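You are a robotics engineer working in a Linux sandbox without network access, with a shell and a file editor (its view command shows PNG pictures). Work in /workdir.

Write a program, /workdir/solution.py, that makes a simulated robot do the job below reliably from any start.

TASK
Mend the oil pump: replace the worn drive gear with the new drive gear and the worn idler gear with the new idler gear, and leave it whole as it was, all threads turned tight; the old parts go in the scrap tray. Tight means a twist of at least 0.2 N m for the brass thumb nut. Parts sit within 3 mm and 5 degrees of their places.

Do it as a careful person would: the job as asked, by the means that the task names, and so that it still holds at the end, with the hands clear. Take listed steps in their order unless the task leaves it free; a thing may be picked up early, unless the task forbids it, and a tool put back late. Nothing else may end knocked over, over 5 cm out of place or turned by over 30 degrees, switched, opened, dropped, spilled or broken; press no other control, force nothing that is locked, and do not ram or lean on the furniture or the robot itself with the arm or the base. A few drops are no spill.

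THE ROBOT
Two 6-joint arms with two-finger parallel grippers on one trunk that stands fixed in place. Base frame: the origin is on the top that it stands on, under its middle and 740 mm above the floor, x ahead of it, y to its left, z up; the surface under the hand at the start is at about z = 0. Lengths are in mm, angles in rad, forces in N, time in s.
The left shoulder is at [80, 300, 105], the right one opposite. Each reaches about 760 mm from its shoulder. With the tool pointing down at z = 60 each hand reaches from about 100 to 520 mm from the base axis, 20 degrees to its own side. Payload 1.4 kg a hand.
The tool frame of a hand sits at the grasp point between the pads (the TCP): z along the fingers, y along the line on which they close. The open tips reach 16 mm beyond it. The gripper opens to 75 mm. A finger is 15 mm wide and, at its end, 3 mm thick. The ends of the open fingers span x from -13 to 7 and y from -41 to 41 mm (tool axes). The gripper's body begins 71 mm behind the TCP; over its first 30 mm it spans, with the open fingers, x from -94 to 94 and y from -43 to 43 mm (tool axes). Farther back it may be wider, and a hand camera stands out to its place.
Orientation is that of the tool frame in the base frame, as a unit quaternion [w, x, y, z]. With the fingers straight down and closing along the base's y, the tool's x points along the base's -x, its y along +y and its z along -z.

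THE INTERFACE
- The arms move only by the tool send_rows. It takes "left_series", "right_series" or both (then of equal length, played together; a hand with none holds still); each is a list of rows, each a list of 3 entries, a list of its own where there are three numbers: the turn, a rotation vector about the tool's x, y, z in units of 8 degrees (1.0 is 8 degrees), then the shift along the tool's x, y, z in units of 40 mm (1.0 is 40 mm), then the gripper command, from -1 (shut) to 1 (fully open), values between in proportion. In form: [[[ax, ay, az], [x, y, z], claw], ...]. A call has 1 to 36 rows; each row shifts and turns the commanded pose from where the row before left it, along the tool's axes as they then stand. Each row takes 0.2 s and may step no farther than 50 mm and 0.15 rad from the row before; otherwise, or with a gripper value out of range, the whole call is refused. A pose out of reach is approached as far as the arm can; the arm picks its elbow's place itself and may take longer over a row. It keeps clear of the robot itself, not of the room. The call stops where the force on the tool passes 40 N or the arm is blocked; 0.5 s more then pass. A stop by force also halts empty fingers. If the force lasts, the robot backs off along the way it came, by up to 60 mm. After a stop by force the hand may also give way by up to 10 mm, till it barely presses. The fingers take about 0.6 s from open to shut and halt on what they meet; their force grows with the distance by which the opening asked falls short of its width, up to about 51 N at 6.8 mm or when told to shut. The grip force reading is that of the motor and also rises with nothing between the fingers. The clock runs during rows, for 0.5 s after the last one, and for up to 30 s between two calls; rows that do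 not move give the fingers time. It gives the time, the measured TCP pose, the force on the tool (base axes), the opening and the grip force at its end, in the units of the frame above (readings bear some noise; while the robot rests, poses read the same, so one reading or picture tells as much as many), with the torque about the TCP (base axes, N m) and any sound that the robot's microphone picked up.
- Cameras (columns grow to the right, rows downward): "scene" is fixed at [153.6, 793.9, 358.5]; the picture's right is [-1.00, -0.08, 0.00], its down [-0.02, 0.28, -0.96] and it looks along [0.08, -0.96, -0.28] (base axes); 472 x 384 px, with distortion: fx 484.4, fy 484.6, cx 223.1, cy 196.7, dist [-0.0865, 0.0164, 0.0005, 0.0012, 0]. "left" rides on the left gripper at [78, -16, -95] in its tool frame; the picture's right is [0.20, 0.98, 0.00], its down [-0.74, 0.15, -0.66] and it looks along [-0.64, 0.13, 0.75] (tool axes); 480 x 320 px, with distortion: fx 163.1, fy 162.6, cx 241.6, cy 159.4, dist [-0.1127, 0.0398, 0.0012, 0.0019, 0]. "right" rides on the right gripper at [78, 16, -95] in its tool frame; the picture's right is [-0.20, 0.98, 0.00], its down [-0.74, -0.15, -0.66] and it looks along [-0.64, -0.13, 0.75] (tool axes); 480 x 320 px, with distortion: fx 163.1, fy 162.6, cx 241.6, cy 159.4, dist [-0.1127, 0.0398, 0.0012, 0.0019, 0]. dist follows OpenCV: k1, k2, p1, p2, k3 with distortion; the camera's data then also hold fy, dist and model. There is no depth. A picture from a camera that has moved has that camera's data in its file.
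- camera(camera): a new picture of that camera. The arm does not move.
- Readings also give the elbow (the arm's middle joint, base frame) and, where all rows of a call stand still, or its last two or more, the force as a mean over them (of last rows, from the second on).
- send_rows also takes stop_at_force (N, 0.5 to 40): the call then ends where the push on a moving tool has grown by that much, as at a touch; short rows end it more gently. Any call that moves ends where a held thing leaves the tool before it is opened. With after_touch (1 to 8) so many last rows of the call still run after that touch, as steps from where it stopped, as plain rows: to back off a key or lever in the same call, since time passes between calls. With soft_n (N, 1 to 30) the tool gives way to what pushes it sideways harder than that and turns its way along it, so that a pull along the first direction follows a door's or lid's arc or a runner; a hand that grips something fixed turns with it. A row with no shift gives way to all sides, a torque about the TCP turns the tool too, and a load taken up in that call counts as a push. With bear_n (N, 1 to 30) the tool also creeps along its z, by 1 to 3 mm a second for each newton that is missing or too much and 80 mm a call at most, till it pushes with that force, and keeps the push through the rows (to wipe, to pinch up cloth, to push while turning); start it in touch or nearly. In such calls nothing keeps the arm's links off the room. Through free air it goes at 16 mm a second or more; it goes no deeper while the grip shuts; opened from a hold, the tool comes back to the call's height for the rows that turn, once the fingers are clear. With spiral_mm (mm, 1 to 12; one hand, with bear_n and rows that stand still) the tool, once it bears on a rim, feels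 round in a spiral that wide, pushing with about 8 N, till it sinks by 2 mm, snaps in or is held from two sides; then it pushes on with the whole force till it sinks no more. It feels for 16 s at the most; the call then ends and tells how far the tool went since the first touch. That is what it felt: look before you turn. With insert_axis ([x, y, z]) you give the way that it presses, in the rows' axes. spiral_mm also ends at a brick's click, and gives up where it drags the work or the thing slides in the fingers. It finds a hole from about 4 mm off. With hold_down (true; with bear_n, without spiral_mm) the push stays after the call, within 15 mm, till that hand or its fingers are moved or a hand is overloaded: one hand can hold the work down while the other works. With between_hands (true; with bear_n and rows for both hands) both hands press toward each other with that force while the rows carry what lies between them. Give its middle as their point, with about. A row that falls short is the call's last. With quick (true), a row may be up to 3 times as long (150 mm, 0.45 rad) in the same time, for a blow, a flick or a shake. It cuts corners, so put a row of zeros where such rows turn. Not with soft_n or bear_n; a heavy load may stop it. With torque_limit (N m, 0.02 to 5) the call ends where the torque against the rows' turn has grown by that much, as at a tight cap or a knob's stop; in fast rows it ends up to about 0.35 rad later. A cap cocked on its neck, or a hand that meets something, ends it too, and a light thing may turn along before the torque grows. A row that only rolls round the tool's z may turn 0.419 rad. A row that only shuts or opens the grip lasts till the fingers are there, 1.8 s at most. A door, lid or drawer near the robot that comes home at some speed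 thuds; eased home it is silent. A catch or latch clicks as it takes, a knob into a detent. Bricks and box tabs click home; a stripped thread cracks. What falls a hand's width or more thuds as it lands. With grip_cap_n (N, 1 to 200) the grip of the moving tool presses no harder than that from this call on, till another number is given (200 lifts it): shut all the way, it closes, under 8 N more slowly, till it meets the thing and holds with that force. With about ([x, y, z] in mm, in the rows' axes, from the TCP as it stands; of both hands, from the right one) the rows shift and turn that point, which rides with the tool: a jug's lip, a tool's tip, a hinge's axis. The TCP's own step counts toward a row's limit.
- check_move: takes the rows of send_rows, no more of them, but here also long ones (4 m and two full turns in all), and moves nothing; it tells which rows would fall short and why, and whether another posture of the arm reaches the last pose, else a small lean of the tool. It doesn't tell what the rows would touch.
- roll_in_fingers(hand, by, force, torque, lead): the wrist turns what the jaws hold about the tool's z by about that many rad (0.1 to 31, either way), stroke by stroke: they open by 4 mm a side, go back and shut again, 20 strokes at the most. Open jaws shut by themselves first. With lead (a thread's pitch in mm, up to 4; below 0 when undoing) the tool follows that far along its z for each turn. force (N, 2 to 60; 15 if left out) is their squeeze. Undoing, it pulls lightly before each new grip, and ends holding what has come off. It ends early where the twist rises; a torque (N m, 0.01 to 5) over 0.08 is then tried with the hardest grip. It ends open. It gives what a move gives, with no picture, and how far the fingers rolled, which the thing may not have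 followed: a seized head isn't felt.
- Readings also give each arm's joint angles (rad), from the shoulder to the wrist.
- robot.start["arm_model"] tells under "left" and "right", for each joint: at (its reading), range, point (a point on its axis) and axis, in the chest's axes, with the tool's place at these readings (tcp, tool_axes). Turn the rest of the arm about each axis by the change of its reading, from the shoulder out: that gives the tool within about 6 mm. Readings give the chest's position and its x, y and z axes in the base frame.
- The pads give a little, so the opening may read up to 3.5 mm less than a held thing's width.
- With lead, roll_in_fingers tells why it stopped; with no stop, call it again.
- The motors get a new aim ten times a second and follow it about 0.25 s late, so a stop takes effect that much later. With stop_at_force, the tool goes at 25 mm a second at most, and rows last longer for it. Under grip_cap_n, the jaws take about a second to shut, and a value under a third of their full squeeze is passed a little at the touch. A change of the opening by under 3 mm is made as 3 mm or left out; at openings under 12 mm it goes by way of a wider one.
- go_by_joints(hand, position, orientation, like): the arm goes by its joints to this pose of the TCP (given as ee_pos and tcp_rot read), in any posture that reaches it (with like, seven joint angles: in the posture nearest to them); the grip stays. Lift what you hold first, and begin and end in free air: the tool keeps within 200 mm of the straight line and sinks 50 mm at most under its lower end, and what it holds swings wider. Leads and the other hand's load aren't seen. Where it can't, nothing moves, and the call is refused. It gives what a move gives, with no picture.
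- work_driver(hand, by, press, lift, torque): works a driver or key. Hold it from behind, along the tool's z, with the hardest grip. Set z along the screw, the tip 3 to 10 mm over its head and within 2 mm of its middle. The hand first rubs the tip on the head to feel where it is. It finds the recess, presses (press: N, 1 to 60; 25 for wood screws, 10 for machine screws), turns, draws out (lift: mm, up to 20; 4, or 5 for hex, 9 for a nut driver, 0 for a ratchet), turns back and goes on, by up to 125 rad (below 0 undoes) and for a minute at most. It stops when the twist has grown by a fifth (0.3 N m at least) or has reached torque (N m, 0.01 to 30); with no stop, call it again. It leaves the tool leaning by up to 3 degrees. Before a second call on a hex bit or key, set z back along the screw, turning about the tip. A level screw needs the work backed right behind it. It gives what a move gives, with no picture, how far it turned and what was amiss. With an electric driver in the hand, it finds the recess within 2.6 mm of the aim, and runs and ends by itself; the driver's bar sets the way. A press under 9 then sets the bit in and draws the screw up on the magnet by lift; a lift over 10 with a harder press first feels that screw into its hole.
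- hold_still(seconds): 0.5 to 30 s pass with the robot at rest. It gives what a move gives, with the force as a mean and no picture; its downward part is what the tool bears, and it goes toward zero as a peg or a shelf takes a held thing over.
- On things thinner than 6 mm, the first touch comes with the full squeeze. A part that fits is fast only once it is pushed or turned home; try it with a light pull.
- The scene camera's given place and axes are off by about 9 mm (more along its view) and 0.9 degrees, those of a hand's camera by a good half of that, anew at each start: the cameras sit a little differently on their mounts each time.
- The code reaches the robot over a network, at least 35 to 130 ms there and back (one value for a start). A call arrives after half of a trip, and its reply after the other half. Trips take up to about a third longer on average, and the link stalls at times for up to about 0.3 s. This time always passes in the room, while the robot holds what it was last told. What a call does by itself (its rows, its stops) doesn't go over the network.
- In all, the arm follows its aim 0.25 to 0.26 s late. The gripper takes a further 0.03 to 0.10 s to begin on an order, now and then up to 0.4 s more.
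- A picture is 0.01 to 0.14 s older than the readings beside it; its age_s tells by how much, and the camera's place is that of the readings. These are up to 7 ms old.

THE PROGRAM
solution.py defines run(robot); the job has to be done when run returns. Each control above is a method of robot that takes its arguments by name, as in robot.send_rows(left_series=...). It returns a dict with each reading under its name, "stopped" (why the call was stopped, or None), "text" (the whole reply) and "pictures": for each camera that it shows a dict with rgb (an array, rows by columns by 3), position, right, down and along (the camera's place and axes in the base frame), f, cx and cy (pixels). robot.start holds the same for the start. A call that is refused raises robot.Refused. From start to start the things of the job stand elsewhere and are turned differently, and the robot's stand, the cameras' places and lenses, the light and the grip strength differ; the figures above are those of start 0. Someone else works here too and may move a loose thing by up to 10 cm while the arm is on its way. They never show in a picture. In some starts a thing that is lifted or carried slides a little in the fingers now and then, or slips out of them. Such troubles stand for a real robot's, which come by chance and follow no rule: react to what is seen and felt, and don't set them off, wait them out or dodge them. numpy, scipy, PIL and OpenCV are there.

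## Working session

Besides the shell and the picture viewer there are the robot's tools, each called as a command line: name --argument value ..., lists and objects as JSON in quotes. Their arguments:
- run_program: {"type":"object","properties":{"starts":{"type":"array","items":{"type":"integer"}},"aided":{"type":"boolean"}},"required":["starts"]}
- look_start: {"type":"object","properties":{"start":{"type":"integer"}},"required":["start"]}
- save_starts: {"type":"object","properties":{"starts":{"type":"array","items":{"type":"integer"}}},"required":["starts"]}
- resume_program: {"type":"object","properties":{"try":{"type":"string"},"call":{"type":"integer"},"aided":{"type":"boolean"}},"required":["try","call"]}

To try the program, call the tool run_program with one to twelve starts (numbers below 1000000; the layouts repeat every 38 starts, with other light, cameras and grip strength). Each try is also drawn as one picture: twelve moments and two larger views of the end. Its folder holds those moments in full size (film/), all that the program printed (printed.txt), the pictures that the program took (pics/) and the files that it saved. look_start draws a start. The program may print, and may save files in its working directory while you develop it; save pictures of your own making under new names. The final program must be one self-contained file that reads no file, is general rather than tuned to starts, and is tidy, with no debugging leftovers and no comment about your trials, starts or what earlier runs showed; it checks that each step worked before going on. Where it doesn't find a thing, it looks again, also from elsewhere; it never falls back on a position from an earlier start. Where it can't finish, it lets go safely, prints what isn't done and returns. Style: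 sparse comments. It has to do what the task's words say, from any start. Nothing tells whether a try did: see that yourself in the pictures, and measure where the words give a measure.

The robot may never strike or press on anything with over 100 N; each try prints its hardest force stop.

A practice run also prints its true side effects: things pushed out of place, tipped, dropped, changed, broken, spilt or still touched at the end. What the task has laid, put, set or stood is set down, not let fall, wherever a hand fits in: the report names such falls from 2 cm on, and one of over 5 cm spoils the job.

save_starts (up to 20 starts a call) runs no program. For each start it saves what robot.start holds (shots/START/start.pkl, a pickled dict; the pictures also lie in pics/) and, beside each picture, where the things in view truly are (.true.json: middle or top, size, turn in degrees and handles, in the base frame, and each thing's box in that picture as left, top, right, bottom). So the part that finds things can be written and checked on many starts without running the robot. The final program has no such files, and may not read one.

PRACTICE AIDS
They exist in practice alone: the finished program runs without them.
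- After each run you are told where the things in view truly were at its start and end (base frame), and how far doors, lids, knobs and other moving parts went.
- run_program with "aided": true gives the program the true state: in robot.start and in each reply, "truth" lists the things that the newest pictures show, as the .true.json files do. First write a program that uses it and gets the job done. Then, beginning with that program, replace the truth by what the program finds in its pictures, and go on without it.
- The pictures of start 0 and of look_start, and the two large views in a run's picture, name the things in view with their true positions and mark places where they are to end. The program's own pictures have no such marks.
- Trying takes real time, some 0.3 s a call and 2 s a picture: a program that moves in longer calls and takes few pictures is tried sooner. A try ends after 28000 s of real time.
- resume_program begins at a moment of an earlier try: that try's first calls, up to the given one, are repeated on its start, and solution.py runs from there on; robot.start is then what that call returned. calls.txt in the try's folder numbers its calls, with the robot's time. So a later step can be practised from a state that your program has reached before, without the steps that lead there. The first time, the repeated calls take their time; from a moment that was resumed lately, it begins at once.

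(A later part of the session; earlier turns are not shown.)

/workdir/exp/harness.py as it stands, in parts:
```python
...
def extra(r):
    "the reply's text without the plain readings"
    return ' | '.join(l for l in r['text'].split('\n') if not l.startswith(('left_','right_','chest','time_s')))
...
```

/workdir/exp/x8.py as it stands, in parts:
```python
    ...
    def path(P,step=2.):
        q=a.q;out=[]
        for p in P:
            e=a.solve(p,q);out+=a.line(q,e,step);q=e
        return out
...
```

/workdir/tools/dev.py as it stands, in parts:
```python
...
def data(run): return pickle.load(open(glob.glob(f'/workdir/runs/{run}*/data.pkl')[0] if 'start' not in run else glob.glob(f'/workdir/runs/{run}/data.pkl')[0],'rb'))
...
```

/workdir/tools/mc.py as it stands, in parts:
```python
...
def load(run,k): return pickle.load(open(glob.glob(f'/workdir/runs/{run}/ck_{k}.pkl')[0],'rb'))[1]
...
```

```bash
cd /workdir && cat src/i_handling.py src/e_parts.py
```

```text
# ---------------------------------------------------------------- taking and putting

LEANS = (0.0, 0.2, 0.4)
ANY_LEAN = (0.0, 0.3, -0.3, 0.6, -0.6, 0.7, 0.8)


def turned_to(held, tilt):
    """The axes of a held thing once the tool leans from straight down just so far that the thing has this tilt."""
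    axes = DOWN @ held[:3, :3]
    return rot(unit(np.cross(axes[:, 2], UP) + [0, 1e-6, 0]) * (tilt_of(axes) - tilt)) @ axes


def cheapest(options):
    """The pair (cost, choice) of least cost; the choice is None if all are endless."""
    return min([(np.inf, None), *options], key=by_score)


class Handling(Finding):
    """Takes loose things up and sets them down."""

    def grasp_cost(self, thing, pose, grasp, backs=(3, 22)):
        tool = thing.tool(grasp, pose)
        if clearance(carried(tool, hand_balls(grasp.hold.width + 4)), placed(thing.parts, pose)) < 0:
            return np.inf
        tools = [shifted(thing.tool(grasp, pose, back), max(-thing.floor(pose), 0) * UP) for back in backs]
        cost = self.cost(grasp.arm, tools, grasp.hold.opening, self.shapes(thing))
        if cost < np.inf:
            cost += 4 * sum(arm is grasp.arm and norm(gap(tool, failed)[3:]) < 0.4 for arm, failed in thing.failed)
            cost += 5 * self.screened(apply(pose, thing.cloud[::4]), tool @ grasp.arm.mount)
        return cost + abs(grasp.lean) + 2 * abs(grasp.roll) + 0.4 * grasp.rise

    def grasps(self, thing, pose, arms, leans, hold, dodges=((0, 0),)):
        """The ways (cost, grasp) to take a thing at a pose, best first."""
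        found = []
        for way in itertools.product(arms, thing.turns(pose), leans):
            best = np.inf, None
            for grasp in (Grasp(*way, hold, *dodge) for dodge in dodges):
                if best[0] > 3 + abs(grasp.lean):
                    best = cheapest([best, (self.grasp_cost(thing, pose, grasp), grasp)])
            found.append(best)
        return sorted((pair for pair in found if pair[1]), key=by_score)

    def choose(self, thing, leans, hold, after):
        """The grasp that suits best, with after(arm, the thing's pose in the tool) as the cost of what follows."""
        best, tried = (np.inf, None), set()
        dodges = list(itertools.product((0, 0.35, -0.35, 0.7, -0.7) if thing.lies(thing.pose) else [0],
                                        (0, 4, 7) if thing.tilted else [0]))
        for cost, grasp in self.grasps(thing, thing.pose, self.arms, leans, hold, dodges):
            sort = grasp.arm, grasp.lean, grasp.turn * (len(thing.turns(thing.pose)) == 2)
            if sort not in tried and cost < best[0] - 0.5:
                tried.add(sort)
                best = cheapest([best, (cost + after(grasp.arm, inv(thing.tool(grasp)) @ thing.pose), grasp)])
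        return best[1]

    def close_on(self, thing, grasp):
        """Brings the open fingers round a thing, looking on the way, and shuts them."""
        arm = grasp.arm
        thing.failed.append((arm, thing.tool(grasp)))
        self.travel(arm, thing.tool(grasp, back=45))
        arm.grip(grasp.hold.opening)
        self.sight(arm, thing, 8)
        if self.grasp_cost(thing, thing.pose, grasp, [7]) == np.inf:
            raise Trouble(f"the {thing.name} needs another grasp")
        arm.relax()
        self.must(arm, arm.move(thing.tool(grasp, back=24), 8))
        self.sight(arm, thing, 4)
        for slack in np.array([1, 1.3, 1.8]) * (1.5 if thing.tilted else 1):
            arm.settle(thing.tool(grasp), (1.5 if thing.anchor is self.survey else 1.2) * slack, PINCH)
            self.sight(arm, thing, 2)
            if (np.abs(apply(inv(arm.pose) @ thing.tool(grasp), PINCH) - PINCH) < np.array([2, 3, 2.5]) * slack).all():
                break
        else:
            raise Trouble(f"cannot bring the fingers round the {thing.name}")
        self.must(arm, arm.grip(0.0))
        if abs(arm.width - grasp.hold.width + 0.5) > 3.5:
            self.miss(thing, f"the fingers did not close on the {thing.name}")
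        thing.hold, thing.failed = grasp.hold, []

    def lift(self, arm, thing, height):
        """Lifts the thing that the fingers have closed on."""
        arm.origin, anchor, held = arm.pose, thing.anchor, inv(arm.pose) @ thing.pose
        held[1, 3] -= apply(held, thing.hold.height * UP)[1]
        thing.set(arm.pose @ held, arm)
        arm.load, thing.misses = thing.weight, []
        done = arm.move(shifted(arm.pose, height * UP), 5)
        self.must(arm, True)
        if not done or arm.pose[2, 3] - arm.origin[2, 3] < height - 9:
            self.let_go(arm, anchor, 30)
            raise Trouble(f"the {thing.name} is stuck")
        self.sight_held(arm.look())

    def take(self, thing, grasp):
        height = max(36, DECK + 8 - thing.floor(thing.pose)) if self.on_pump(thing) else 36 + 6 * thing.tilted
        self.close_on(thing, grasp)
        self.lift(grasp.arm, thing, height)
        return grasp.arm

    def fetch(self, thing, after, leans=LEANS, any_way_up=False):
        """Takes a thing up with a grasp that suits what follows. If there is none, rights it or hands it over."""
        for _ in range(7):
            if thing.lost:
                self.find(thing)
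            if thing.tilted:
                grasp = any_way_up and self.choose(thing, ANY_LEAN[:5], thing.holds[-1], after)
            else:
                grasp = self.choose(thing, leans, thing.holds[0], after)
            if grasp:
                return self.take(thing, grasp)
            standing = upright(thing.pose[:3, 3])
            helds = [inv(thing.tool(Grasp(None, 0, lean, thing.holds[0]), standing)) @ standing for lean in leans]
            self.improve(thing, [arm for arm in self.arms if any(after(arm, held) < np.inf for held in helds)], leans)
        raise Trouble(f"cannot get the {thing.name} ready")

    def improve(self, thing, takers, leans=LEANS):
        """Moves a thing to where it is better for the takers: more upright, or else turned, or nearer."""
        plans = [(LEANS, 0.0, takers)]
        if thing.tilted:
            plans = [(ANY_LEAN, stage, arms) for stage in rad(thing.stages)
                     for arms in ([takers, self.arms] if len(takers) == 1 and stage < 0.5 else [self.arms])]
        for first, stage, arms in plans:
            def then(pose):
                if stage < 0.5:
                    pose = upright(pose[:3, 3] * [1, 1, 0], yaw_of(pose))
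                ways = self.grasps(thing, pose, arms, leans[:2] if stage < 0.5 else (0.7,), thing.holds[0])
                return ways[0][0] if ways else np.inf if stage < 0.5 else 20

            def placing(arm, held):
                return self.placing(thing, arm, held, stage, [arm] + [each for each in arms if arm not in arms], then)

            grasp = self.choose(thing, first, thing.holds[-1 if stage else 0], lambda arm, held: placing(arm, held)[0])
            if grasp:
                arm = self.take(thing, grasp)
                return self.put(arm, placing(arm, thing.local)[1])
        self.miss(thing, f"cannot reach the {thing.name}")

    def placing(self, thing, arm, held, tilt, arms, then=lambda pose: 0.0):
        """The cost and the pose of the best way to set a held thing down on the bench at a tilt."""
        axes = turned_to(held, tilt)
        tool = thing.resting(np.zeros(3), axes) @ inv(held)
        if (carried(tool, hand_balls(OPEN)) @ [0, 0, 1, -1]).min() < 0:
            return np.inf, None
        (spots, space), shapes, best = self.spots(thing, arms), self.shapes(thing), (np.inf, None)
        opening = min(thing.holds[-1].opening + 12, OPEN)
        for rank, spot in enumerate(spots):
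            options = []
            for turn in np.arange(-1.8, 1.9, 0.45):
                yaw = arm.bearing(spot) + turn + np.pi / 2 - np.arctan2(*tool[1::-1, 1])
                pose = thing.resting(spot, spin(yaw) @ axes)
                cells = ((apply(pose, thing.cloud) - BENCH[0, 0])[:, :2] / CELL).round().astype(int)
                free = space[tuple(cells.clip(0, np.array(space.shape) - 1).T)].min()
                tools = [shifted(pose @ inv(held), z * UP) for z in (1, 30)]
                if free > 6:
                    options.append((self.cost(arm, tools, opening, shapes) + 20 / free + 0.2 * rank, pose))
            for cost, pose in sorted(options, key=by_score)[:4]:
                if cost < best[0] - 1:
                    best = cheapest([best, (cost + then(pose), pose)])
            if best[0] < np.inf and rank >= 2:
                break
        return best

    def park(self, arm):
        """Sets the held thing down on the bench, upright if the grasp allows, or else back where it was."""
        thing = self.held_by(arm)
        poses = (self.placing(thing, arm, thing.local, tilt, [arm])[1] for tilt in rad(thing.stages))
        self.put(arm, next((pose for pose in poses if pose is not None), arm.origin @ thing.local))

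    def put(self, arm, pose, anchor=None):
        """Sets the held thing down at a pose, feeling for what it is to stand on."""
        thing = self.held_by(arm)
        if pose is None:
            raise Trouble(f"no place to set the {thing.name} down")

        def tool(rise):
            return shifted(pose @ inv(thing.local), rise * UP)

        self.plain &= apart(pose[:3, 3]) > 6
        self.travel(arm, tool(36))
        self.sight_held(arm.look())
        self.must(arm, arm.move(tool(10), 8))
        for depth in (8, 14, 20, 26):
            self.must(arm, arm.press([tool(-depth)], 3))
            if thing.pose[2, 3] - pose[2, 3] + depth > 5:
                break
        self.let_go(arm, anchor, 40)
        if not thing.tilted:
            self.sight(arm, thing, 4)
        elif anchor is None:
            thing.lose()

    def let_go(self, arm, anchor, rise):
        thing, arm.load = self.held_by(arm), 0.0
        arm.relax()
        thing.set(thing.pose, anchor)
        arm.grip(min(thing.hold.opening + 12 * (anchor is None), OPEN))
        self.must(arm, arm.move(shifted(arm.pose, rise * UP), 6))


# ---------------------------------------------------------------- the pump's parts

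STUDS = (62.0, -62.0)
BORES = {"drive": 16.0, "idler": -16.0}
LENGTHS = {"drive": 68.0, "idler": 49.0}
GEAR_SEAT, DECK, NUT_SEAT, STUD_TOP = 35.0, 69.0, 87.2, 97.0
STUB, GEAR_FACE, TOOTH, PITCH = 10.0, 33.7, np.pi / 5, 1.25
BODY = hull(*(disc(27, 0, y) for y in BORES.values()), *(disc(12, 0, y) for y in STUDS))
BOLTS = [(x, y) for x in (-38.55, 38.55) for y in (-83.35, 83.35)]


def pocket_rim(y):
    edges = rim(disc(19.15, 0, y), DECK, DARK_IN, 1.5)
    return edges[edges.points[:, 1] / y > 0.03]


def teeth():
    flank = np.array([[12.05, 2.5], [15.5, 2.0], [18.8, 0.75]])
    tooth = np.vstack([flank * [1, -1], flank[::-1]])
    return Shape([(np.vstack([tooth @ spin(k * TOOTH)[:2, :2].T for k in range(10)]), STUB, GEAR_FACE, ANY)], spacing=1.2)


def shaft(length):
    return Shape([(disc(5.5), 0, STUB, ANY), (disc(5.5), GEAR_FACE, length - 0.7, ANY)], spacing=1.2)


PLATE = Shape([(box(-49.5, 49.5, -94.05, 94.05), 1.3, 7.9, YELLOW_IN)] + [(disc(5.5, *at), 8, 13, None) for at in BOLTS],
              [rim(box(-47.6, -37.05, -35.3, 35.3), 8.1, YELLOW_OUT)]
              + [rim(disc(7.47, *at), 9.15, YELLOW_OUT, 1.5) for at in BOLTS], spacing=2.5)
HOUSING = Shape([(BODY, 8, DECK, None), (box(-50, 0, -10, 10), 20, 44, None), (box(0, 80, -6, 6), 15, 44, None),
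                 (disc(24, 75), 10, 16, None)] + [(disc(4, 0, y), DECK, STUD_TOP, None) for y in STUDS],
                [rim(BODY, DECK)] + [pocket_rim(y) for y in BORES.values()],
                [(disc(19.2, 0, y), GEAR_SEAT + STUB) for y in BORES.values()])
PUMP = [(PLATE, np.eye(4)), (HOUSING, np.eye(4))]
COVER = [(Shape([(BODY, 0, 10.2, ANY)] + [(disc(12.4, 0, y), 10.2, 18.2, ANY) for y in BORES.values()]
                + [(disc(10.5, 0, y), 10.2, 18.2, ANY) for y in STUDS],
                [rim(disc(7.1, 0, BORES["idler"]), 18.5, YELLOW_IN, 1), rim(disc(6.1, 0, BORES["drive"]), 18.2, ANY, 1)]
                + [rim(disc(4.45, 0, y), 18.2, ANY, 1) for y in STUDS], spacing=2.0), np.eye(4))]
NUT = [(Shape([(disc(13.55), 6.45, 16, BRASS)], [rim(disc(4), z, DARK_IN, 1) for z in (-0.1, 16)], spacing=1.2),
        np.eye(4)), (Shape([(disc(8), 0, 6.45, ANY)], spacing=1.2), np.eye(4))]
GEARS = {kind: [(teeth(), np.eye(4)), (shaft(length), np.eye(4))] for kind, length in LENGTHS.items()}


def placed(parts, pose):
    return [(shape, pose @ inner) for shape, inner in parts]


CLOSED = PUMP + placed(COVER, frame([0, 0, DECK]))
CLOSED += [part for y in STUDS for part in placed(NUT, frame([0, y, NUT_SEAT]))]
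TRAY = [(Shape([(box(-75, 75, -65, 65), 0, 30, RED_IN)], holes=[(box(-70, 70, -60, 60), 4)], spacing=3.0), np.eye(4))]
LEAFLET = [(Shape([(np.array([[22, 0], [205, 0], [150, 270], [137, 270], [22, 43.0]]), -220, 220, None)]),
            frame(axes=rot([np.pi / 2, 0, 0])))]
POLE = [(Shape([(disc(54, -2), 0, 45, None), (disc(42, -2), 45, 80, None), (disc(30, -15), 80, 130, None),
                (disc(25, -40), 130, 250, None)]), np.eye(4))]
MAST = beads([-20, 0, 100], [-150, 0, 520], 42, 42)
PINCH = np.array([-1.0, 0.0, 7.0])

# height: over the foot, where the pads' point PINCH is put
Hold = namedtuple("Hold", "height width opening")
BY_RIM, BY_SIDES = Hold(12.5, 27.0, 43.0), Hold(11.5, 54.0, OPEN)
BY_SHAFT, BY_TEETH = Hold(45.7, 11.0, 27.0), Hold(22.0, 37.0, 53.0)

# roll: about the axis of a thing that lies on its side; rise: by so much the grip is shallower
Grasp = namedtuple("Grasp", "arm turn lean hold roll rise", defaults=(0.0, 0.0))

# like: the least likeness at which it counts as seen; tilts: those at which it is looked for, first and then;
# stages: tilts at which it is set down on its way to upright; perches: where it can stand in the pump (y, z)
Kind = namedtuple("Kind", "parts holds weight like tilts stages perches")
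ANY_TILT = range(15, 166, 15)
IN_POCKETS = list(itertools.product(BORES.values(), (GEAR_SEAT, DECK - STUB)))
ON_STUD = list(itertools.product(STUDS, (NUT_SEAT, 92, STUD_TOP)))
ON_STUDS = [(0, z) for z in (DECK, 78, 88, STUD_TOP)]
KINDS = {"nut": Kind(NUT, [BY_RIM], 0.6, 0.48, ((0, 180), ANY_TILT), (0, 22, 95, 105, 180), ON_STUD),
         "cover": Kind(COVER, [BY_SIDES], 2.0, 0.3, ((0,), (20, 40, 180)), (0,), ON_STUDS),
         "drive": Kind(GEARS["drive"], [BY_SHAFT, BY_TEETH], 1.7, 0.19, ((0,), (*ANY_TILT, 180)), (0, 88, 120), IN_POCKETS),
         "idler": Kind(GEARS["idler"], [BY_SHAFT, BY_TEETH], 1.6, 0.19, ((0,), (*ANY_TILT, 180)), (0, 88, 120), IN_POCKETS),
         "tray": Kind(TRAY, [], 0.0, 0.45, (), (), [])}


class Thing:
    """A loose thing. Its pose is that of its foot and rides on an anchor (pump, tray or arm), if it has one."""

    def __init__(self, name, kind, hue, seat=None):
        self.name, self.kind, self.hue, self.seat = name, kind, hue, seat
        vars(self).update(KINDS[kind]._asdict())
        self.cloud = np.vstack([shape.cloud for shape, _ in self.parts])
        self.dots = np.c_[self.cloud, np.zeros(len(self.cloud))]
        self.middle = np.array([0, 0, 22.0 if kind in GEARS else 10.0])
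        self.anchor, self.local, self.lost = None, np.eye(4), True
        self.hold = None
        self.misses, self.failed, self.signs = [], [], np.zeros((2, 2))

    @property
    def pose(self):
        return self.local if self.anchor is None else self.anchor.pose @ self.local

    @property
    def place(self):
        return apply(self.pose, self.middle)

    @property
    def shapes(self):
        return placed(self.parts, self.pose)

    @property
    def tilted(self):
        return self.pose[2, 2] < 0.95

    def set(self, pose, anchor=None):
        self.anchor, self.lost = anchor, False
        self.local = pose if anchor is None else inv(anchor.pose) @ pose

    def lose(self):
        self.set(self.pose)
        self.lost = True

    def overturned(self, pose):
        """The pose with the first part (teeth or rim) in the same place and the shaft the other way round."""
        body = self.parts[0][0]
        return pose @ frame((body.low[2] + body.high[2]) * UP, rot([np.pi, 0, 0]))

    def floor(self, pose):
        return apply(pose, self.cloud)[:, 2].min()

    def resting(self, place, axes):
        """The pose with these axes in which the middle is over a place and the lowest point level with it."""
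        return frame([*(place[:2] - axes[:2] @ self.middle), place[2] - self.floor(frame(axes=axes))], axes)

    def lies(self, pose):
        return abs(pose[2, 2]) < 0.95 and self.kind != "cover"

    def turns(self, pose):
        return (0.0, np.pi) if self.lies(pose) or self.kind == "cover" else np.arange(16) * np.pi / 8

    def tool(self, grasp, pose=None, back=0.0):
        """The tool's pose for a grasp, or drawn back from it. For a lying thing, turn and lean count toward its foot."""
        pose, (_, turn, lean, hold, roll, rise) = self.pose if pose is None else pose, grasp
        if self.kind == "cover":
            tool = pose @ pointing(hold.height * UP, turn + np.pi / 2, lean)
        elif self.lies(pose):
            tool = pointing(apply(pose, hold.height * UP), turn + np.arctan2(*-pose[1::-1, 2]), lean * np.cos(turn))
        else:
            tool = pointing(apply(pose, hold.height * UP), turn, lean)
        tool = nudged(tool, np.r_[0, 0, 0, roll * pose[:3, 2]]) @ frame(-PINCH)
        rise += max(self.floor(pose) + 2.5 - apply(tool, Finger.TIP)[:, 2].min(), 0)
        return shifted(tool, (rise + back) * unit(UP - tool[2, 1] * tool[:3, 1]))
```

```bash
cd /workdir && cat exp/y_plain.py exp/dbg.py exp/harness.py tools/lg.py; cat runs/041_start29/printed.txt | cut -c1-300 | tail -30
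```

```text
from dbg import *
@guarded
def run(rec): go(rec)
"""Development only: logs the job's inner steps."""
import sol,harness,time,os,sys
from sol import *
from harness import *
def R(): return harness.REC
OUT=[]
def log(*a):
    r=R();t=r.last['time_s'] if r.last else 0
    s=f'[{r.n} {t:.0f}] '+' '.join(str(x) for x in a)
    open('log.txt','a').write(s+'\n')
def P(pose): return np.r_[pose[:3,3],np.degrees(pose[:2,2]),np.degrees(yaw_of(pose))].round(1)
def truth(thing):
    key={'nut':'nut','cover':'cover','tray':'tray'}.get(thing.kind,thing.name)
    L=[t for t in getattr(R(),'raw_truth',[]) if key in t['name'] and 'centre' in t]
    if not L: return ''
    t=min(L,key=lambda t:norm(np.array(t['centre'][:2])-thing.pose[:2,3]))
    return f"T{t['centre'][:2]} z{t['foot_top_z'][0]} y{t['yaw']} t{t['tilt']}"
def wrap_m(cls,name,after=None,before=None):
    o=getattr(cls,name)
    def f(*a,**k):
        if before: before(*a,**k)
        t=time.time();r=o(*a,**k)
        if after: after(r,time.time()-t,*a,**k)
        return r
    setattr(cls,name,f)
STATE={}
def keep(r,t,arm):
    j=STATE.get('job');rec=R()
    import cv2
    rec.keep(STATE.get('step',''),r,q=r.q,side=arm.side,width=r.width,tool=r.tool,
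             things=[(x.name,x.kind,x.pose,x.lost,type(x.anchor).__name__) for x in j.things],pump=j.survey.pose if j.survey else None)
    rec.shots[-1]['truth']=None
wrap_m(Arm,'look',keep)
LIKES=[]
ol=sol.likeness
def lk(p,v): r=ol(p,v);LIKES.append(r);return r
sol.likeness=lk
def L():
    s=' '.join(f'{x:.2f}' for x in LIKES[-4:]);LIKES.clear();return s
N=lambda:f'#{len(R().shots)-1}'
o_s=Survey.sight
def sg(s,shot,*a,**k):
    b=shot.refresh().tool.copy();r=o_s(s,shot,*a,**k)
    if STATE['job'].survey: log('  pump',N(),f'{r:.2f}',(gap(b,shot.tool)*DEG).round(1))
    return r
Survey.sight=sg
o_h=Finding.sight
def hs(j,arm,thing,doubt):
    b=thing.pose;LIKES.clear()
    try: return o_h(j,arm,thing,doubt)
    finally:
        if thing.anchor is not j.survey: log('  sight',N(),thing.name,L(),P(thing.pose),'d',(thing.pose-b)[:3,3].round(1),truth(thing))
Finding.sight=hs
o_hh=Finding.sight_held
def hh(j,shot):
    arm=shot.arm;t=j.held_by(arm);b=t.local;LIKES.clear();o_hh(j,shot);log('  held',N(),L(),t.local[:3,3].round(1),'d',(gap(b,t.local)*DEG).round(1),'at',P(t.pose),'w',arm.width,truth(t))
Finding.sight_held=hh
o_r=sol.recognise
def rg(thing,place,shots,others,tilts,*a):
    t=time.time();r=o_r(thing,place,shots,others,tilts,*a);STATE['rec']=(place,len(tilts),f'{time.time()-t:.1f}s');return r
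sol.recognise=rg
o_j=sol.judge
def jg(thing,poses,shots,others):
    LIKES.clear();r=o_j(thing,poses,shots,others)
    log('  judge',N(),thing.name,*STATE['rec'],f'spare {r[0]:.2f}',np.round(LIKES,2),apply(r[2],thing.middle).round(0),'tilt',round(np.degrees(tilt_of(r[2]))),r[3].ravel());return r
sol.judge=jg
wrap_m(Finding,'find',lambda r,t,j,*w:log(' FOUND',[(x.name,x.place.round(0),round(np.degrees(tilt_of(x.pose))),type(x.anchor).__name__,truth(x)) for x in w]))
wrap_m(Finding,'search_pump',lambda r,t,j,thing,*a:log(' search_pump',N(),thing.name,'lost' if thing.lost else P(thing.local),f'{max(LIKES or [0]):.2f}',truth(thing)),lambda *a:LIKES.clear())
wrap_m(Job,'sort_gears',lambda r,t,j:log(' sort',r,[g.signs.ravel() for g in j.new]))
wrap_m(Handling,'choose',lambda r,t,j,thing,*a:log(' choose',thing.name,r and (r.arm.side,round(r.turn,2),r.lean,r.hold.width,r.roll,r.rise),f'{t:.1f}s'))
wrap_m(Handling,'put',before=lambda j,arm,pose,*a:log(' put',arm.side,pose is not None and (P(pose),round(np.degrees(tilt_of(pose))))))
wrap_m(Handling,'let_go',before=lambda j,arm,*a:log(' let go',P(j.held_by(arm).pose),arm.force))
wrap_m(Handling,'close_on',lambda r,t,j,thing,g:log(' closed',thing.name,g.arm.width,(apply(inv(g.arm.pose)@thing.pose,g.hold.height*UP)-PINCH).round(1)))
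wrap_m(Job,'strokes',lambda r,t,j,arm,nut:log('  strokes',arm.side,np.round(r,1)))
wrap_m(Job,'comes_off',lambda r,t,j,arm:log('  pull',r,arm.pose[2,3].round(1),arm.force))
def pressed(r,t,arm,poses,*a,**k):
    j=STATE['job'];h=j.held_by(arm)
    if h and h.seat is not None and norm(j.over_seat(h)[:2,3])<20: log('   press',P(j.over_seat(h)),arm.force)
wrap_m(Arm,'press',pressed)
def sent(r,t,arm,*a,**k):
    if not r: log('   STOP',arm.side,P(arm.pose),arm.force,arm.reply[arm.side+'_torque'],extra(arm.reply)[-230:])
    elif 'heard' in arm.reply['text'] or 'sound' in arm.reply['text']: log('   SOUND',extra(arm.reply)[-200:])
wrap_m(Arm,'send',sent)
wrap_m(Job,'tighten',lambda r,t,j,arm,nut,*a:log('  tighten',r,[e[3][arm.side+'_torque'][2] for e in R().log[-10:] if e[1]=='send_rows']))
wrap_m(Job,'regrip',before=lambda j,arm,nut,*a:log('   stroke end',arm.twist,arm.force,'grip',arm.reply[arm.side+'_grip_force'],arm.width,'z',nut.local[2,3].round(1),truth(nut)))
o_fe=sol.fit_edges
def fe(pose,views,*a,**k):
    r=o_fe(pose,views,*a,**k)
    if sys._getframe(1).f_code.co_name=='check_down': log('  inspect',f'{r.support:.2f}',r.count,(gap(pose,r.pose)*DEG).round(1))
    return r
sol.fit_edges=fe
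def begin(j,title,step,thing):
    STATE['job']=j;STATE['step']=title;log('STEP',title)
    k=STATE['k']=STATE.get('k',-1)+1
    pickle.dump((R().n,j),open(f'ck_{k}.pkl','wb'))
wrap_m(Job,'attempt',before=begin)
def pr(*a): print(*a);log('PRINT',*a)
sol.print=pr
def go(rec,run=None,first=0,last=99):
    j=rec.restore(run,first) if run else Job(rec)
    STATE['job']=j;STATE['k']=first-1
    steps=j.steps()[first:last+1];j.steps=lambda:steps
    Job.__getstate__=lambda s:{k:v for k,v in s.__dict__.items() if k!='steps'}
    t=time.process_time();j.work();print('sim',rec.last['time_s'],'calls',rec.n,'pics',len(rec.shots),'cpu',round(time.process_time()-t))
"""Development only: records calls, keeps checkpoints."""
import pickle,glob,os,json,traceback,numpy as np
np.set_printoptions(precision=2,suppress=True,linewidth=200)
DEG=np.array([1,1,1,57.296,57.296,57.296])
REC=None
def _rec(): return REC
class Rec:
    def __init__(s,robot):
        global REC
        REC=s;s.robot=robot;s.start=robot.start;s.Refused=robot.Refused;s.n=0;s.log=[];s.shots=[];s.truth={};s.last=None
        s.seen(robot.start)
    def __reduce__(s): return (_rec,())
    def seen(s,r):
        t=r.get('truth')
        if t: s.raw_truth=t
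    def __getattr__(s,name):
        f=getattr(s.robot,name)
        def call(**k):
            r=f(**k);s.n+=1;s.seen(r)
            s.log.append((s.n,name,k,{a:b for a,b in r.items() if a!='pictures'}))
            if name!='camera' and 'time_s' in r: s.last=r
            return r
        return call
    def keep(s,tag,picture,**k):
        s.shots.append(dict(tag=tag,n=s.n,rgb=picture.rgb,pose=picture.pose.copy(),raw=dict(f=picture.focal[0],fy=picture.focal[1],cx=picture.centre[0],cy=picture.centre[1],dist=picture.dist),hand=list(picture.hand),truth=getattr(s,'raw_truth',None),**k))
    def checkpoint(s,name,state):
        pickle.dump((s.n,state),open(f'ck_{name}.pkl','wb'));print('CHECKPOINT',name,'call',s.n)
    def restore(s,run,name):
        s.n,state=pickle.load(open(glob.glob(f'/workdir/runs/{run}*/ck_{name}.pkl')[0],'rb'));return state
    def save(s): pickle.dump(dict(log=s.log,shots=s.shots),open('data.pkl','wb'))
def guarded(f):
    def run(robot):
        rec=Rec(robot)
        try: f(rec)
        except Exception: print(traceback.format_exc())
        finally: rec.save()
    return run
def show(tag,a,goal=None):
    from sol import gap
    r=a.reply;h=a.side
    print(f"[{REC.n} {r['time_s']}] {tag} {h[0]}",a.pose[:3,3],'' if goal is None else gap(goal,a.pose)*DEG,'F',r[h+'_force'],r[h+'_torque'],'w',r[h+'_width'],r[h+'_grip_force'],r['stopped'] or '')
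def extra(r):
    "the reply's text without the plain readings"
    return ' | '.join(l for l in r['text'].split('\n') if not l.startswith(('left_','right_','chest','time_s')))
def tr(*names):
    for t in REC.raw_truth:
        if any(n in t['name'] for n in names): print('      truth',t['name'],t.get('centre',t.get('top')),'yaw',t.get('yaw'),'tilt',t.get('tilt'),t.get('foot_top_z'))
import sys,re,glob
run=sys.argv[1];pat=sys.argv[2] if len(sys.argv)>2 else '';n=int(sys.argv[3]) if len(sys.argv)>3 else 40;skip=sys.argv[4] if len(sys.argv)>4 else '  pump #|stroke|pull False'
L=open(glob.glob(f'/workdir/runs/{run}/log.txt')[0]).read().split('\n')
i=next((k for k,l in enumerate(L) if re.search(pat,l)),len(L))
out=[re.sub(r'np\.float64\(([^)]*)\)',r'\1',l) for l in L[i:] if not re.search(skip,l)]
for l in out[:n]: print(re.sub(r'\[ ','[',re.sub(' +',' ',l))[:210])
Trying to screw a thumb nut tight: the thumb nut is not where it was
Trying to screw a thumb nut tight: the left arm was stopped: out of reach
Trying to screw a thumb nut tight: the left arm was stopped: out of reach
Trying to screw a thumb nut tight: the left arm was stopped: out of reach
Trying to screw a thumb nut tight: the left arm was stopped: out of reach
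Trying to screw a thumb nut tight: the left arm was stopped: out of reach
Trying to screw a thumb nut tight: the left arm was stopped: stopped in row 8 (left hand): the held thing left the tool; the commanded pose is now the measured one
Trying to screw a thumb nut tight: the left arm was stopped: out of reach
Not done: screw a thumb nut tight; screw a thumb nut tight; see that the pump is whole
sim 910.9 calls 488 pics 112 cpu 32
```

```bash
cd /workdir && python3 tools/lg.py 041_start29 "STEP screw" 90 "  pump #|pull False"; python3 - <<'E'
import pickle,numpy as np
d=pickle.load(open('/workdir/runs/041_start29/data.pkl','rb')) if False else None
E
```

```text
[323 603] STEP screw a thumb nut tight
[323 603] strokes left [-2.7 0.9]
[323 603] strokes left [-2.7 0.9]
[323 603] choose thumb nut ('left', 5.89, 0.0, 27.0, 0, 0) 0.4s
[326 609] sight #80 thumb nut 0.08 [335.7 162.9 -3. 0.2 -0.2 -72.6] d [0. 0. 0.] T[402.0, 104.0] z0.0 y-51.0 t0
[326 609] PRINT Trying to screw a thumb nut tight: the thumb nut is not where it was
[349 651] judge #87 thumb nut [404. 120. 0.] 2 0.2s spare 0.44 [0.95 0.94 0.94] [403. 118. 4.] tilt 3 [1.21 0.5 1.21 0.5 ]
[349 651] FOUND [('thumb nut', array([403., 118., 4.]), 3, 'NoneType', 'T[402.0, 104.0] z0.0 y-51.0 t0')]
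[349 651] strokes left [-2.7 0.9]
[349 651] strokes left [-2.7 0.9]
[349 651] choose thumb nut ('left', 5.11, 0.0, 27.0, 0, 0) 0.5s
[352 656] sight #88 thumb nut 0.97 [401.4 118.1 -5.2 2.6 -1.1 -0.1] d [-1.5 -0.4 0.8] T[402.0, 104.0] z0.0 y-51.0 t0
[355 658] sight #89 thumb nut 0.97 [400.8 118.3 -4.7 2.5 -1.1 -0. ] d [-0.6 0.2 0.4] T[402.0, 104.0] z0.0 y-51.0 t0
[357 660] sight #90 thumb nut 0.97 [399.3 118.9 -3.2 2.5 -1. -0. ] d [-1.5 0.5 1.5] T[402.0, 104.0] z0.0 y-51.0 t0
[358 662] closed thumb nut 26.8 [0.3 -0.3 -0.9]
[360 664] held #91 0.92 [-0.8 -0.3 18.4] d [-0.4 0.1 -0.2 -0. 0.2 0. ] at [399. 120.2 31. 2.9 -1.3 -0.1] w 26.8 T[401.0, 105.0] z34.0 y-51.0 t0
[360 664] strokes left [-2.7 0.9]
[362 670] held #92 0.85 [-0.9 -0.2 18.7] d [-0.1 0.1 0.3 0. 0.4 0. ] at [220.6 121.3 119.8 -0.4 0.2 116.8] w 26.8 T[220.0, 113.0] z120.0 y66.0 t3
[365 673] held #93 0.85 [-0.8 -0.1 18.8] d [0. 0.1 0.1 -0. 0.1 0. ] at [220.5 121.1 107.5 0. -0.3 116.8] w 26.8 T[221.0, 113.0] z107.0 y66.0 t3
[369 678] press [-0.7 -0.3 6.1 0.1 0.1 114. ] [-0.4 2.6 7.5]
[371 686] press [-0.8 -0.6 7.6 0. 0.3 -91.6] [0.3 1. -10.8]
[372 686] strokes left [-2.7 0.9]
[372 686] stroke end 0.0 [0.7 1. -4.3] grip 58.3 26.8 z 94.3 T[220.0, 112.0] z94.0 y-139.0 t0
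[374 694] stroke end 0.08 [0.1 -1.4 1.1] grip 34.9 26.5 z 93.6 T[220.0, 112.0] z94.0 y23.0 t0
[376 701] stroke end 0.05 [-0.5 -3.1 1. ] grip 45.6 27.0 z 92.9 T[220.0, 112.0] z93.0 y-174.0 t0
[378 709] stroke end 0.03 [-1.3 -3.4 1.2] grip 35.6 26.8 z 92.1 T[220.0, 112.0] z92.0 y-14.0 t0
[380 716] stroke end 0.05 [-0.4 -1.8 3.2] grip 38.7 26.5 z 91.4 T[220.0, 112.0] z91.0 y147.0 t0
[382 724] stroke end 0.07 [-0.7 -2.8 1.2] grip 36.2 26.8 z 90.7 T[220.0, 112.0] z91.0 y-47.0 t0
[384 732] stroke end 0.04 [-3. -3. 2.2] grip 38.8 26.5 z 90.0 T[220.0, 112.0] z90.0 y118.0 t0
[386 739] stroke end 0.01 [-2.3 -2.6 1.6] grip 35.1 26.5 z 89.3 T[220.0, 112.0] z89.0 y-67.0 t0
[388 747] stroke end 0.04 [-1.5 -0.8 0.2] grip 44.7 27.0 z 88.6 T[220.0, 112.0] z89.0 y94.0 t0
[390 754] stroke end 0.02 [-1.8 -2.4 1. ] grip 39.1 26.8 z 87.8 T[220.0, 112.0] z88.0 y-90.0 t0
[392 762] stroke end 0.07 [-2.7 -2.3 0.6] grip 35.6 26.5 z 87.2 T[220.0, 112.0] z87.0 y83.0 t0
[394 770] stroke end 0.32 [-2.4 -4. 3.1] grip 35.0 26.5 z 87.2 T[220.0, 112.0] z87.0 y50.0 t0
[396 772] STOP left [220.2 119.5 107.8 -0.9 -1.3 -96.1] [0.5 0.2 -0.1] [-0.01, -0.01, -0.03] left hand out of reach, approached as far as the arm can: row 1 (row 1: the arm can't take that pose from this postur
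[396 772] PRINT Trying to screw a thumb nut tight: the left arm was stopped: out of reach
[398 774] strokes left [-2.7 0.9]
[398 774] strokes right [0. 0.]
[398 774] strokes left [-2.7 0.9]
[407 784] closed thumb nut 26.2 [0.6 -0.2 -0.5]
[407 784] stroke end -0.01 [-1.1 0.3 -0.4] grip 59.0 26.2 z 87.2 T[220.0, 112.0] z87.0 y50.0 t0
[409 791] stroke end 0.21 [-2.4 -4.1 2.1] grip 35.6 27.0 z 87.2 T[220.0, 112.0] z87.0 y50.0 t0
[411 793] STOP left [218.9 119.3 107.1 -0.5 -1.1 -75.6] [1. 0.3 -0.6] [0.01, 0.02, -0.06] left hand out of reach, approached as far as the arm can: row 1 (row 1: the arm can't take that pose from this posture; 
[411 793] PRINT Trying to screw a thumb nut tight: the left arm was stopped: out of reach
[413 796] strokes left [-2.7 0.9]
[413 796] strokes right [0. 0.]
[413 796] strokes left [-2.7 0.9]
[422 805] closed thumb nut 26.2 [-0.3 -0.6 -0.2]
[422 805] stroke end 0.02 [0.1 0.3 -0.1] grip 59.2 26.2 z 87.2 T[220.0, 112.0] z87.0 y50.0 t0
[424 812] stroke end 0.25 [-1.4 -4.5 1.6] grip 35.8 27.0 z 87.2 T[220.0, 112.0] z87.0 y50.0 t0
[426 814] STOP left [220. 119.9 107.4 -0.4 -1.3 -61.5] [0.1 -0.6 0.6] [-0.02, -0.02, -0.04] left hand out of reach, approached as far as the arm can: row 1 (row 1: the arm can't take that pose from this posture
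[426 814] PRINT Trying to screw a thumb nut tight: the left arm was stopped: out of reach
[428 817] strokes left [-2.7 0.9]
[428 817] strokes right [0. 0.]
[428 817] strokes left [-2.7 0.9]
[437 826] closed thumb nut 26.2 [-0.4 -0.3 1.6]
[437 826] stroke end 0.03 [-0.5 1. 0. ] grip 59.1 26.2 z 87.2 T[220.0, 112.0] z87.0 y50.0 t0
[439 834] stroke end 0.26 [-1.2 -4.1 1.4] grip 37.6 27.0 z 87.2 T[220.0, 112.0] z87.0 y49.0 t0
[441 836] STOP left [219.7 120.2 107.4 -0.5 -1.1 -72.8] [-0.7 0.9 -0.3] [-0.03, -0.01, 0.0] left hand out of reach, approached as far as the arm can: row 1 (row 1: the arm can't take that pose from this posture
[441 836] PRINT Trying to screw a thumb nut tight: the left arm was stopped: out of reach
[443 838] strokes left [-2.7 0.9]
[443 838] strokes right [0. 0.]
[443 838] strokes left [-2.7 0.9]
[452 848] closed thumb nut 26.2 [0.1 -0.8 -0.2]
[452 848] stroke end -0.06 [-1.1 1.2 0. ] grip 59.0 26.2 z 87.2 T[220.0, 112.0] z87.0 y49.0 t0
[454 855] stroke end 0.27 [-2.2 -3.8 1.8] grip 36.4 27.0 z 87.2 T[220.0, 112.0] z87.0 y49.0 t0
[456 857] STOP left [219.7 119.7 107.6 -0.4 -1.1 -67.7] [-0.1 0.5 0.3] [0.0, -0.01, -0.02] left hand out of reach, approached as far as the arm can: row 1 (row 1: the arm can't take that pose from this posture;
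[456 857] PRINT Trying to screw a thumb nut tight: the left arm was stopped: out of reach
[458 860] strokes left [-2.7 0.9]
[458 860] strokes right [0. 0.]
[458 860] strokes left [-2.7 0.9]
[467 869] closed thumb nut 26.2 [-0.3 -0.4 -0.2]
[467 869] stroke end -0.03 [-1.3 1. -0.6] grip 59.2 26.2 z 87.2 T[220.0, 112.0] z87.0 y49.0 t0
[470 876] STOP left [205.9 133.5 111.5 -2.9 2.7 -39.6] [0.2 0.9 0.3] [0.02, -0.06, -0.01] left joints allow a turn about the tool's z of: [2.269, -2.094] | stopped in row 8 (left hand): the held thing left the 
[470 876] PRINT Trying to screw a thumb nut tight: the left arm was stopped: stopped in row 8 (left hand): the held thing left the tool; the commanded pose is now the measured one
[472 879] strokes left [-2.7 0.9]
[472 879] strokes right [0. 0.]
[472 879] strokes left [-2.7 0.9]
[481 891] closed thumb nut 26.2 [0.2 -0.4 0.4]
[481 891] stroke end -0.04 [0.3 0.8 0. ] grip 59.1 26.2 z 87.2 T[220.0, 112.0] z87.0 y49.0 t0
[483 898] stroke end 0.26 [-1.3 -3.4 1.7] grip 36.9 27.0 z 87.2 T[220.0, 112.0] z87.0 y48.0 t0
[485 900] STOP left [219.8 120.2 107.2 -0.4 -1. -68.4] [0.1 0.5 -0.5] [0.01, 0.02, -0.05] left hand out of reach, approached as far as the arm can: row 1 (row 1: the arm can't take that pose from this posture; 
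[485 900] PRINT Trying to screw a thumb nut tight: the left arm was stopped: out of reach
[485 900] STEP clear the hands
[488 911] PRINT Not done: screw a thumb nut tight; screw a thumb nut tight; see that the pump is whole
```

```bash
cd /workdir && cat tools/dev.py | head -60; python3 - <<'E'
import sys
sys.path[:0]=['/workdir/tools','/workdir/exp']
import pickle,numpy as np
import sol,harness
d=pickle.load(open('/workdir/runs/041_start29/data.pkl','rb'))
for n,name,k,r in d['log']:
    if 392<=n<=398:
        print(n,name,{a:(len(b) if 'series' in a else b) for a,b in k.items()})
        if 'left_joint angles' in r: print('   ',r['left_joint angles'],r['left_torque'],r['left_width'],harness.extra(r)[:600])
        if n==396: print(k)
s=pickle.load(open('/workdir/shots/0/start.pkl','rb'))
print(s['arm_model']['left']['range'])
E
```

```text
import sys;sys.path.insert(0,'/workdir/tools')
import vt,pickle,glob,json
from vt import sheet,load,zoom,qR,ortho,circ
for f in sorted(glob.glob('/workdir/src/*.py')): exec(compile(open(f).read(),f,'exec'))
np.set_printoptions(precision=2,suppress=True,linewidth=190)
DEG=np.array([1,1,1,57.296,57.296,57.296])
sys.path.insert(0,'/workdir/exp')
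def data(run): return pickle.load(open(glob.glob(f'/workdir/runs/{run}*/data.pkl')[0] if 'start' not in run else glob.glob(f'/workdir/runs/{run}/data.pkl')[0],'rb'))
def pic_of(s):
    p=Picture(dict(s['raw'],rgb=s['rgb']),s['pose'].copy());p.hand=[(Finger if getattr(a,'__name__','')=='Finger' else a,b) for a,b in s['hand']];return p
def crop(s,centre,r=60,k=3,pts=()):
    p=pic_of(s);c=p.project(centre)
    c=np.clip(c,[r,r],p.size-r)
    return zoom(dict(rgb=p.rgb),(c[0]-r,c[1]-r,c[0]+r,c[1]+r),k,[(p.project(P),col) for P,col in pts])
class _R:
    def __init__(s,st): s.start=st
def survey(run):
    import sol
    d=data(run);old,T=pickle.load(open(glob.glob(f'/workdir/runs/{run}/arms.pkl')[0],'rb'))
    arms={}
    for s,o in old.items():
        a=Arm.__new__(Arm);a.__dict__.update(o.__dict__);c=Chain.__new__(Chain);c.__dict__.update(o.chain.__dict__);a.chain=c;arms[s]=a
    shots=[]
    for s in d['shots']:
        a=arms[s['side']];a.q,a.width=s['q'],s['width']
        p=Shot(dict(s['raw'],rgb=s['rgb']),s['pose']).taken(a);o=arms['left' if s['side']=='right' else 'right']
        p.robot=np.vstack([a.links(a.q),o.links(o.solve(pointing([250 if o.side=='right' else 200,o.chain.foot[1],160],0,-.1)))]);shots.append(p)
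    return arms,shots,{k[0]:v for k,v in T.items()}
RUNS=sorted(p.split('/')[-1] for p in glob.glob('/workdir/runs/02[89]_*'))
def ready(run):
    arms,shots,T=survey(run)
    for p in shots: p.free=p.uncovered(np.vstack([p.robot,carried(p.tool,hand_balls(p.width))]))
    S=survey_pump(list(arms.values()),shots)
    return arms,shots,T,S
def top(a,lo,hi,marks=(),k=2):
    im=np.nan_to_num((a-lo)/(hi-lo)).clip(0,1)*255
    im=np.dstack([im]*3) if im.ndim==2 else im
    im=cv2.resize(im.astype(np.uint8),None,fx=k,fy=k,interpolation=cv2.INTER_NEAREST)
    for (x,y),col in marks: cv2.circle(im,(int(((y-BENCH[0,0,1])/CELL+.5)*k),int(((x-BENCH[0,0,0])/CELL+.5)*k)),7*k,col,1)
    return np.ascontiguousarray(im[::-1,::-1])
def overlay(s,parts,pose,others=(),r=36,k=5,both=True):
    p=pic_of(s);e=view_of(p,parts,others)[1](pose).moved(pose);px,n=e.in_picture(p);a=agreement(p,px,n)
    c=p.project(apply(pose,np.vstack([q.cloud for q,_ in parts]).mean(0)));c=np.clip(c,[r,r],p.size-r).astype(int);box=(c[0]-r,c[1]-r,c[0]+r,c[1]+r)
    d=dict(rgb=(255*(p.rgb/255.)**.7).astype(np.uint8))
    o=zoom(d,box,k,[(px[a>.3],(0,255,0)),(px[a<=.3],(255,0,0))])
    return np.hstack([zoom(d,box,k),o]) if both else o
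def context(s,*skip):
    o=list(POLE)+(placed(PUMP,s['pump']) if s['pump'] is not None else [])
    for n,k,pose,lost,anc in s['things']:
        if not lost and n not in skip: o+=placed(KINDS[k].parts,pose)
    return o
392 send_rows {'left_series': 15, 'quick': True}
    [1.038, -0.159, 0.0, 2.023, 1.236, 1.527, -1.658] [-0.28, -0.17, 0.07] 26.5 left joints allow a turn about the tool's z of: [0.175, -4.014]
393 send_rows {'left_series': 13, 'quick': True}
    [0.674, -0.108, 0.0, 1.983, 1.248, 1.522, 1.525] [-0.26, -0.38, -0.05] 26.5 left joints allow a turn about the tool's z of: [3.84, -0.349]
394 send_rows {'left_series': 15, 'quick': True}
    [1.03, -0.157, 0.0, 2.021, 1.237, 1.515, -1.665] [0.04, -0.01, 0.32] 26.5 left joints allow a turn about the tool's z of: [0.175, -4.014]
395 send_rows {'left_series': 7, 'quick': True}
    [1.03, -0.157, 0.0, 2.019, 1.234, 1.51, -1.676] [-0.01, -0.01, -0.03] 41.5 left hand out of reach, approached as far as the arm can: row 1 (row 1: the arm can't take that pose from this posture; short by 0.0 mm and 0.07 rad) | left joints allow a turn about the tool's z of: [0.349, -4.014]
396 go_by_joints {'hand': 'left', 'position': [215.3205374788374, 106.43675572789306, 111.87909089975886], 'orientation': [np.float64(0.03290726615203532), np.float64(0.9757423067300933), np.float64(0.21535324521803542), np.float64(-0.02161116529704412)], 'like': [1.03, -0.157, 0.0, 2.019, 1.234, 1.51, -1.676]}
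    [1.031, -0.157, 0.0, 2.019, 1.234, 1.51, -1.677] [-0.01, -0.06, 0.01] 41.5 
{'hand': 'left', 'position': [215.3205374788374, 106.43675572789306, 111.87909089975886], 'orientation': [np.float64(0.03290726615203532), np.float64(0.9757423067300933), np.float64(0.21535324521803542), np.float64(-0.02161116529704412)], 'like': [1.03, -0.157, 0.0, 2.019, 1.234, 1.51, -1.676]}
397 send_rows {'left_series': 1}
    [1.03, -0.157, 0.0, 2.019, 1.234, 1.51, -1.677] [-0.01, 0.01, 0.03] 55.5 left joints allow a turn about the tool's z of: [0.349, -4.014]
398 send_rows {'left_series': 5}
    [1.03, -0.164, 0.0, 1.939, 1.321, 1.51, -1.679] [-0.01, 0.0, 0.01] 55.5 left joints allow a turn about the tool's z of: [0.349, -4.014]
[[-2.58309, 3.01942], [-1.53589, 2.05949], [0.0, 0.0], [0.03491, 3.05433], [-1.53589, 1.53589], [0.03491, 3.10669], [-2.05949, 2.05949]]
```

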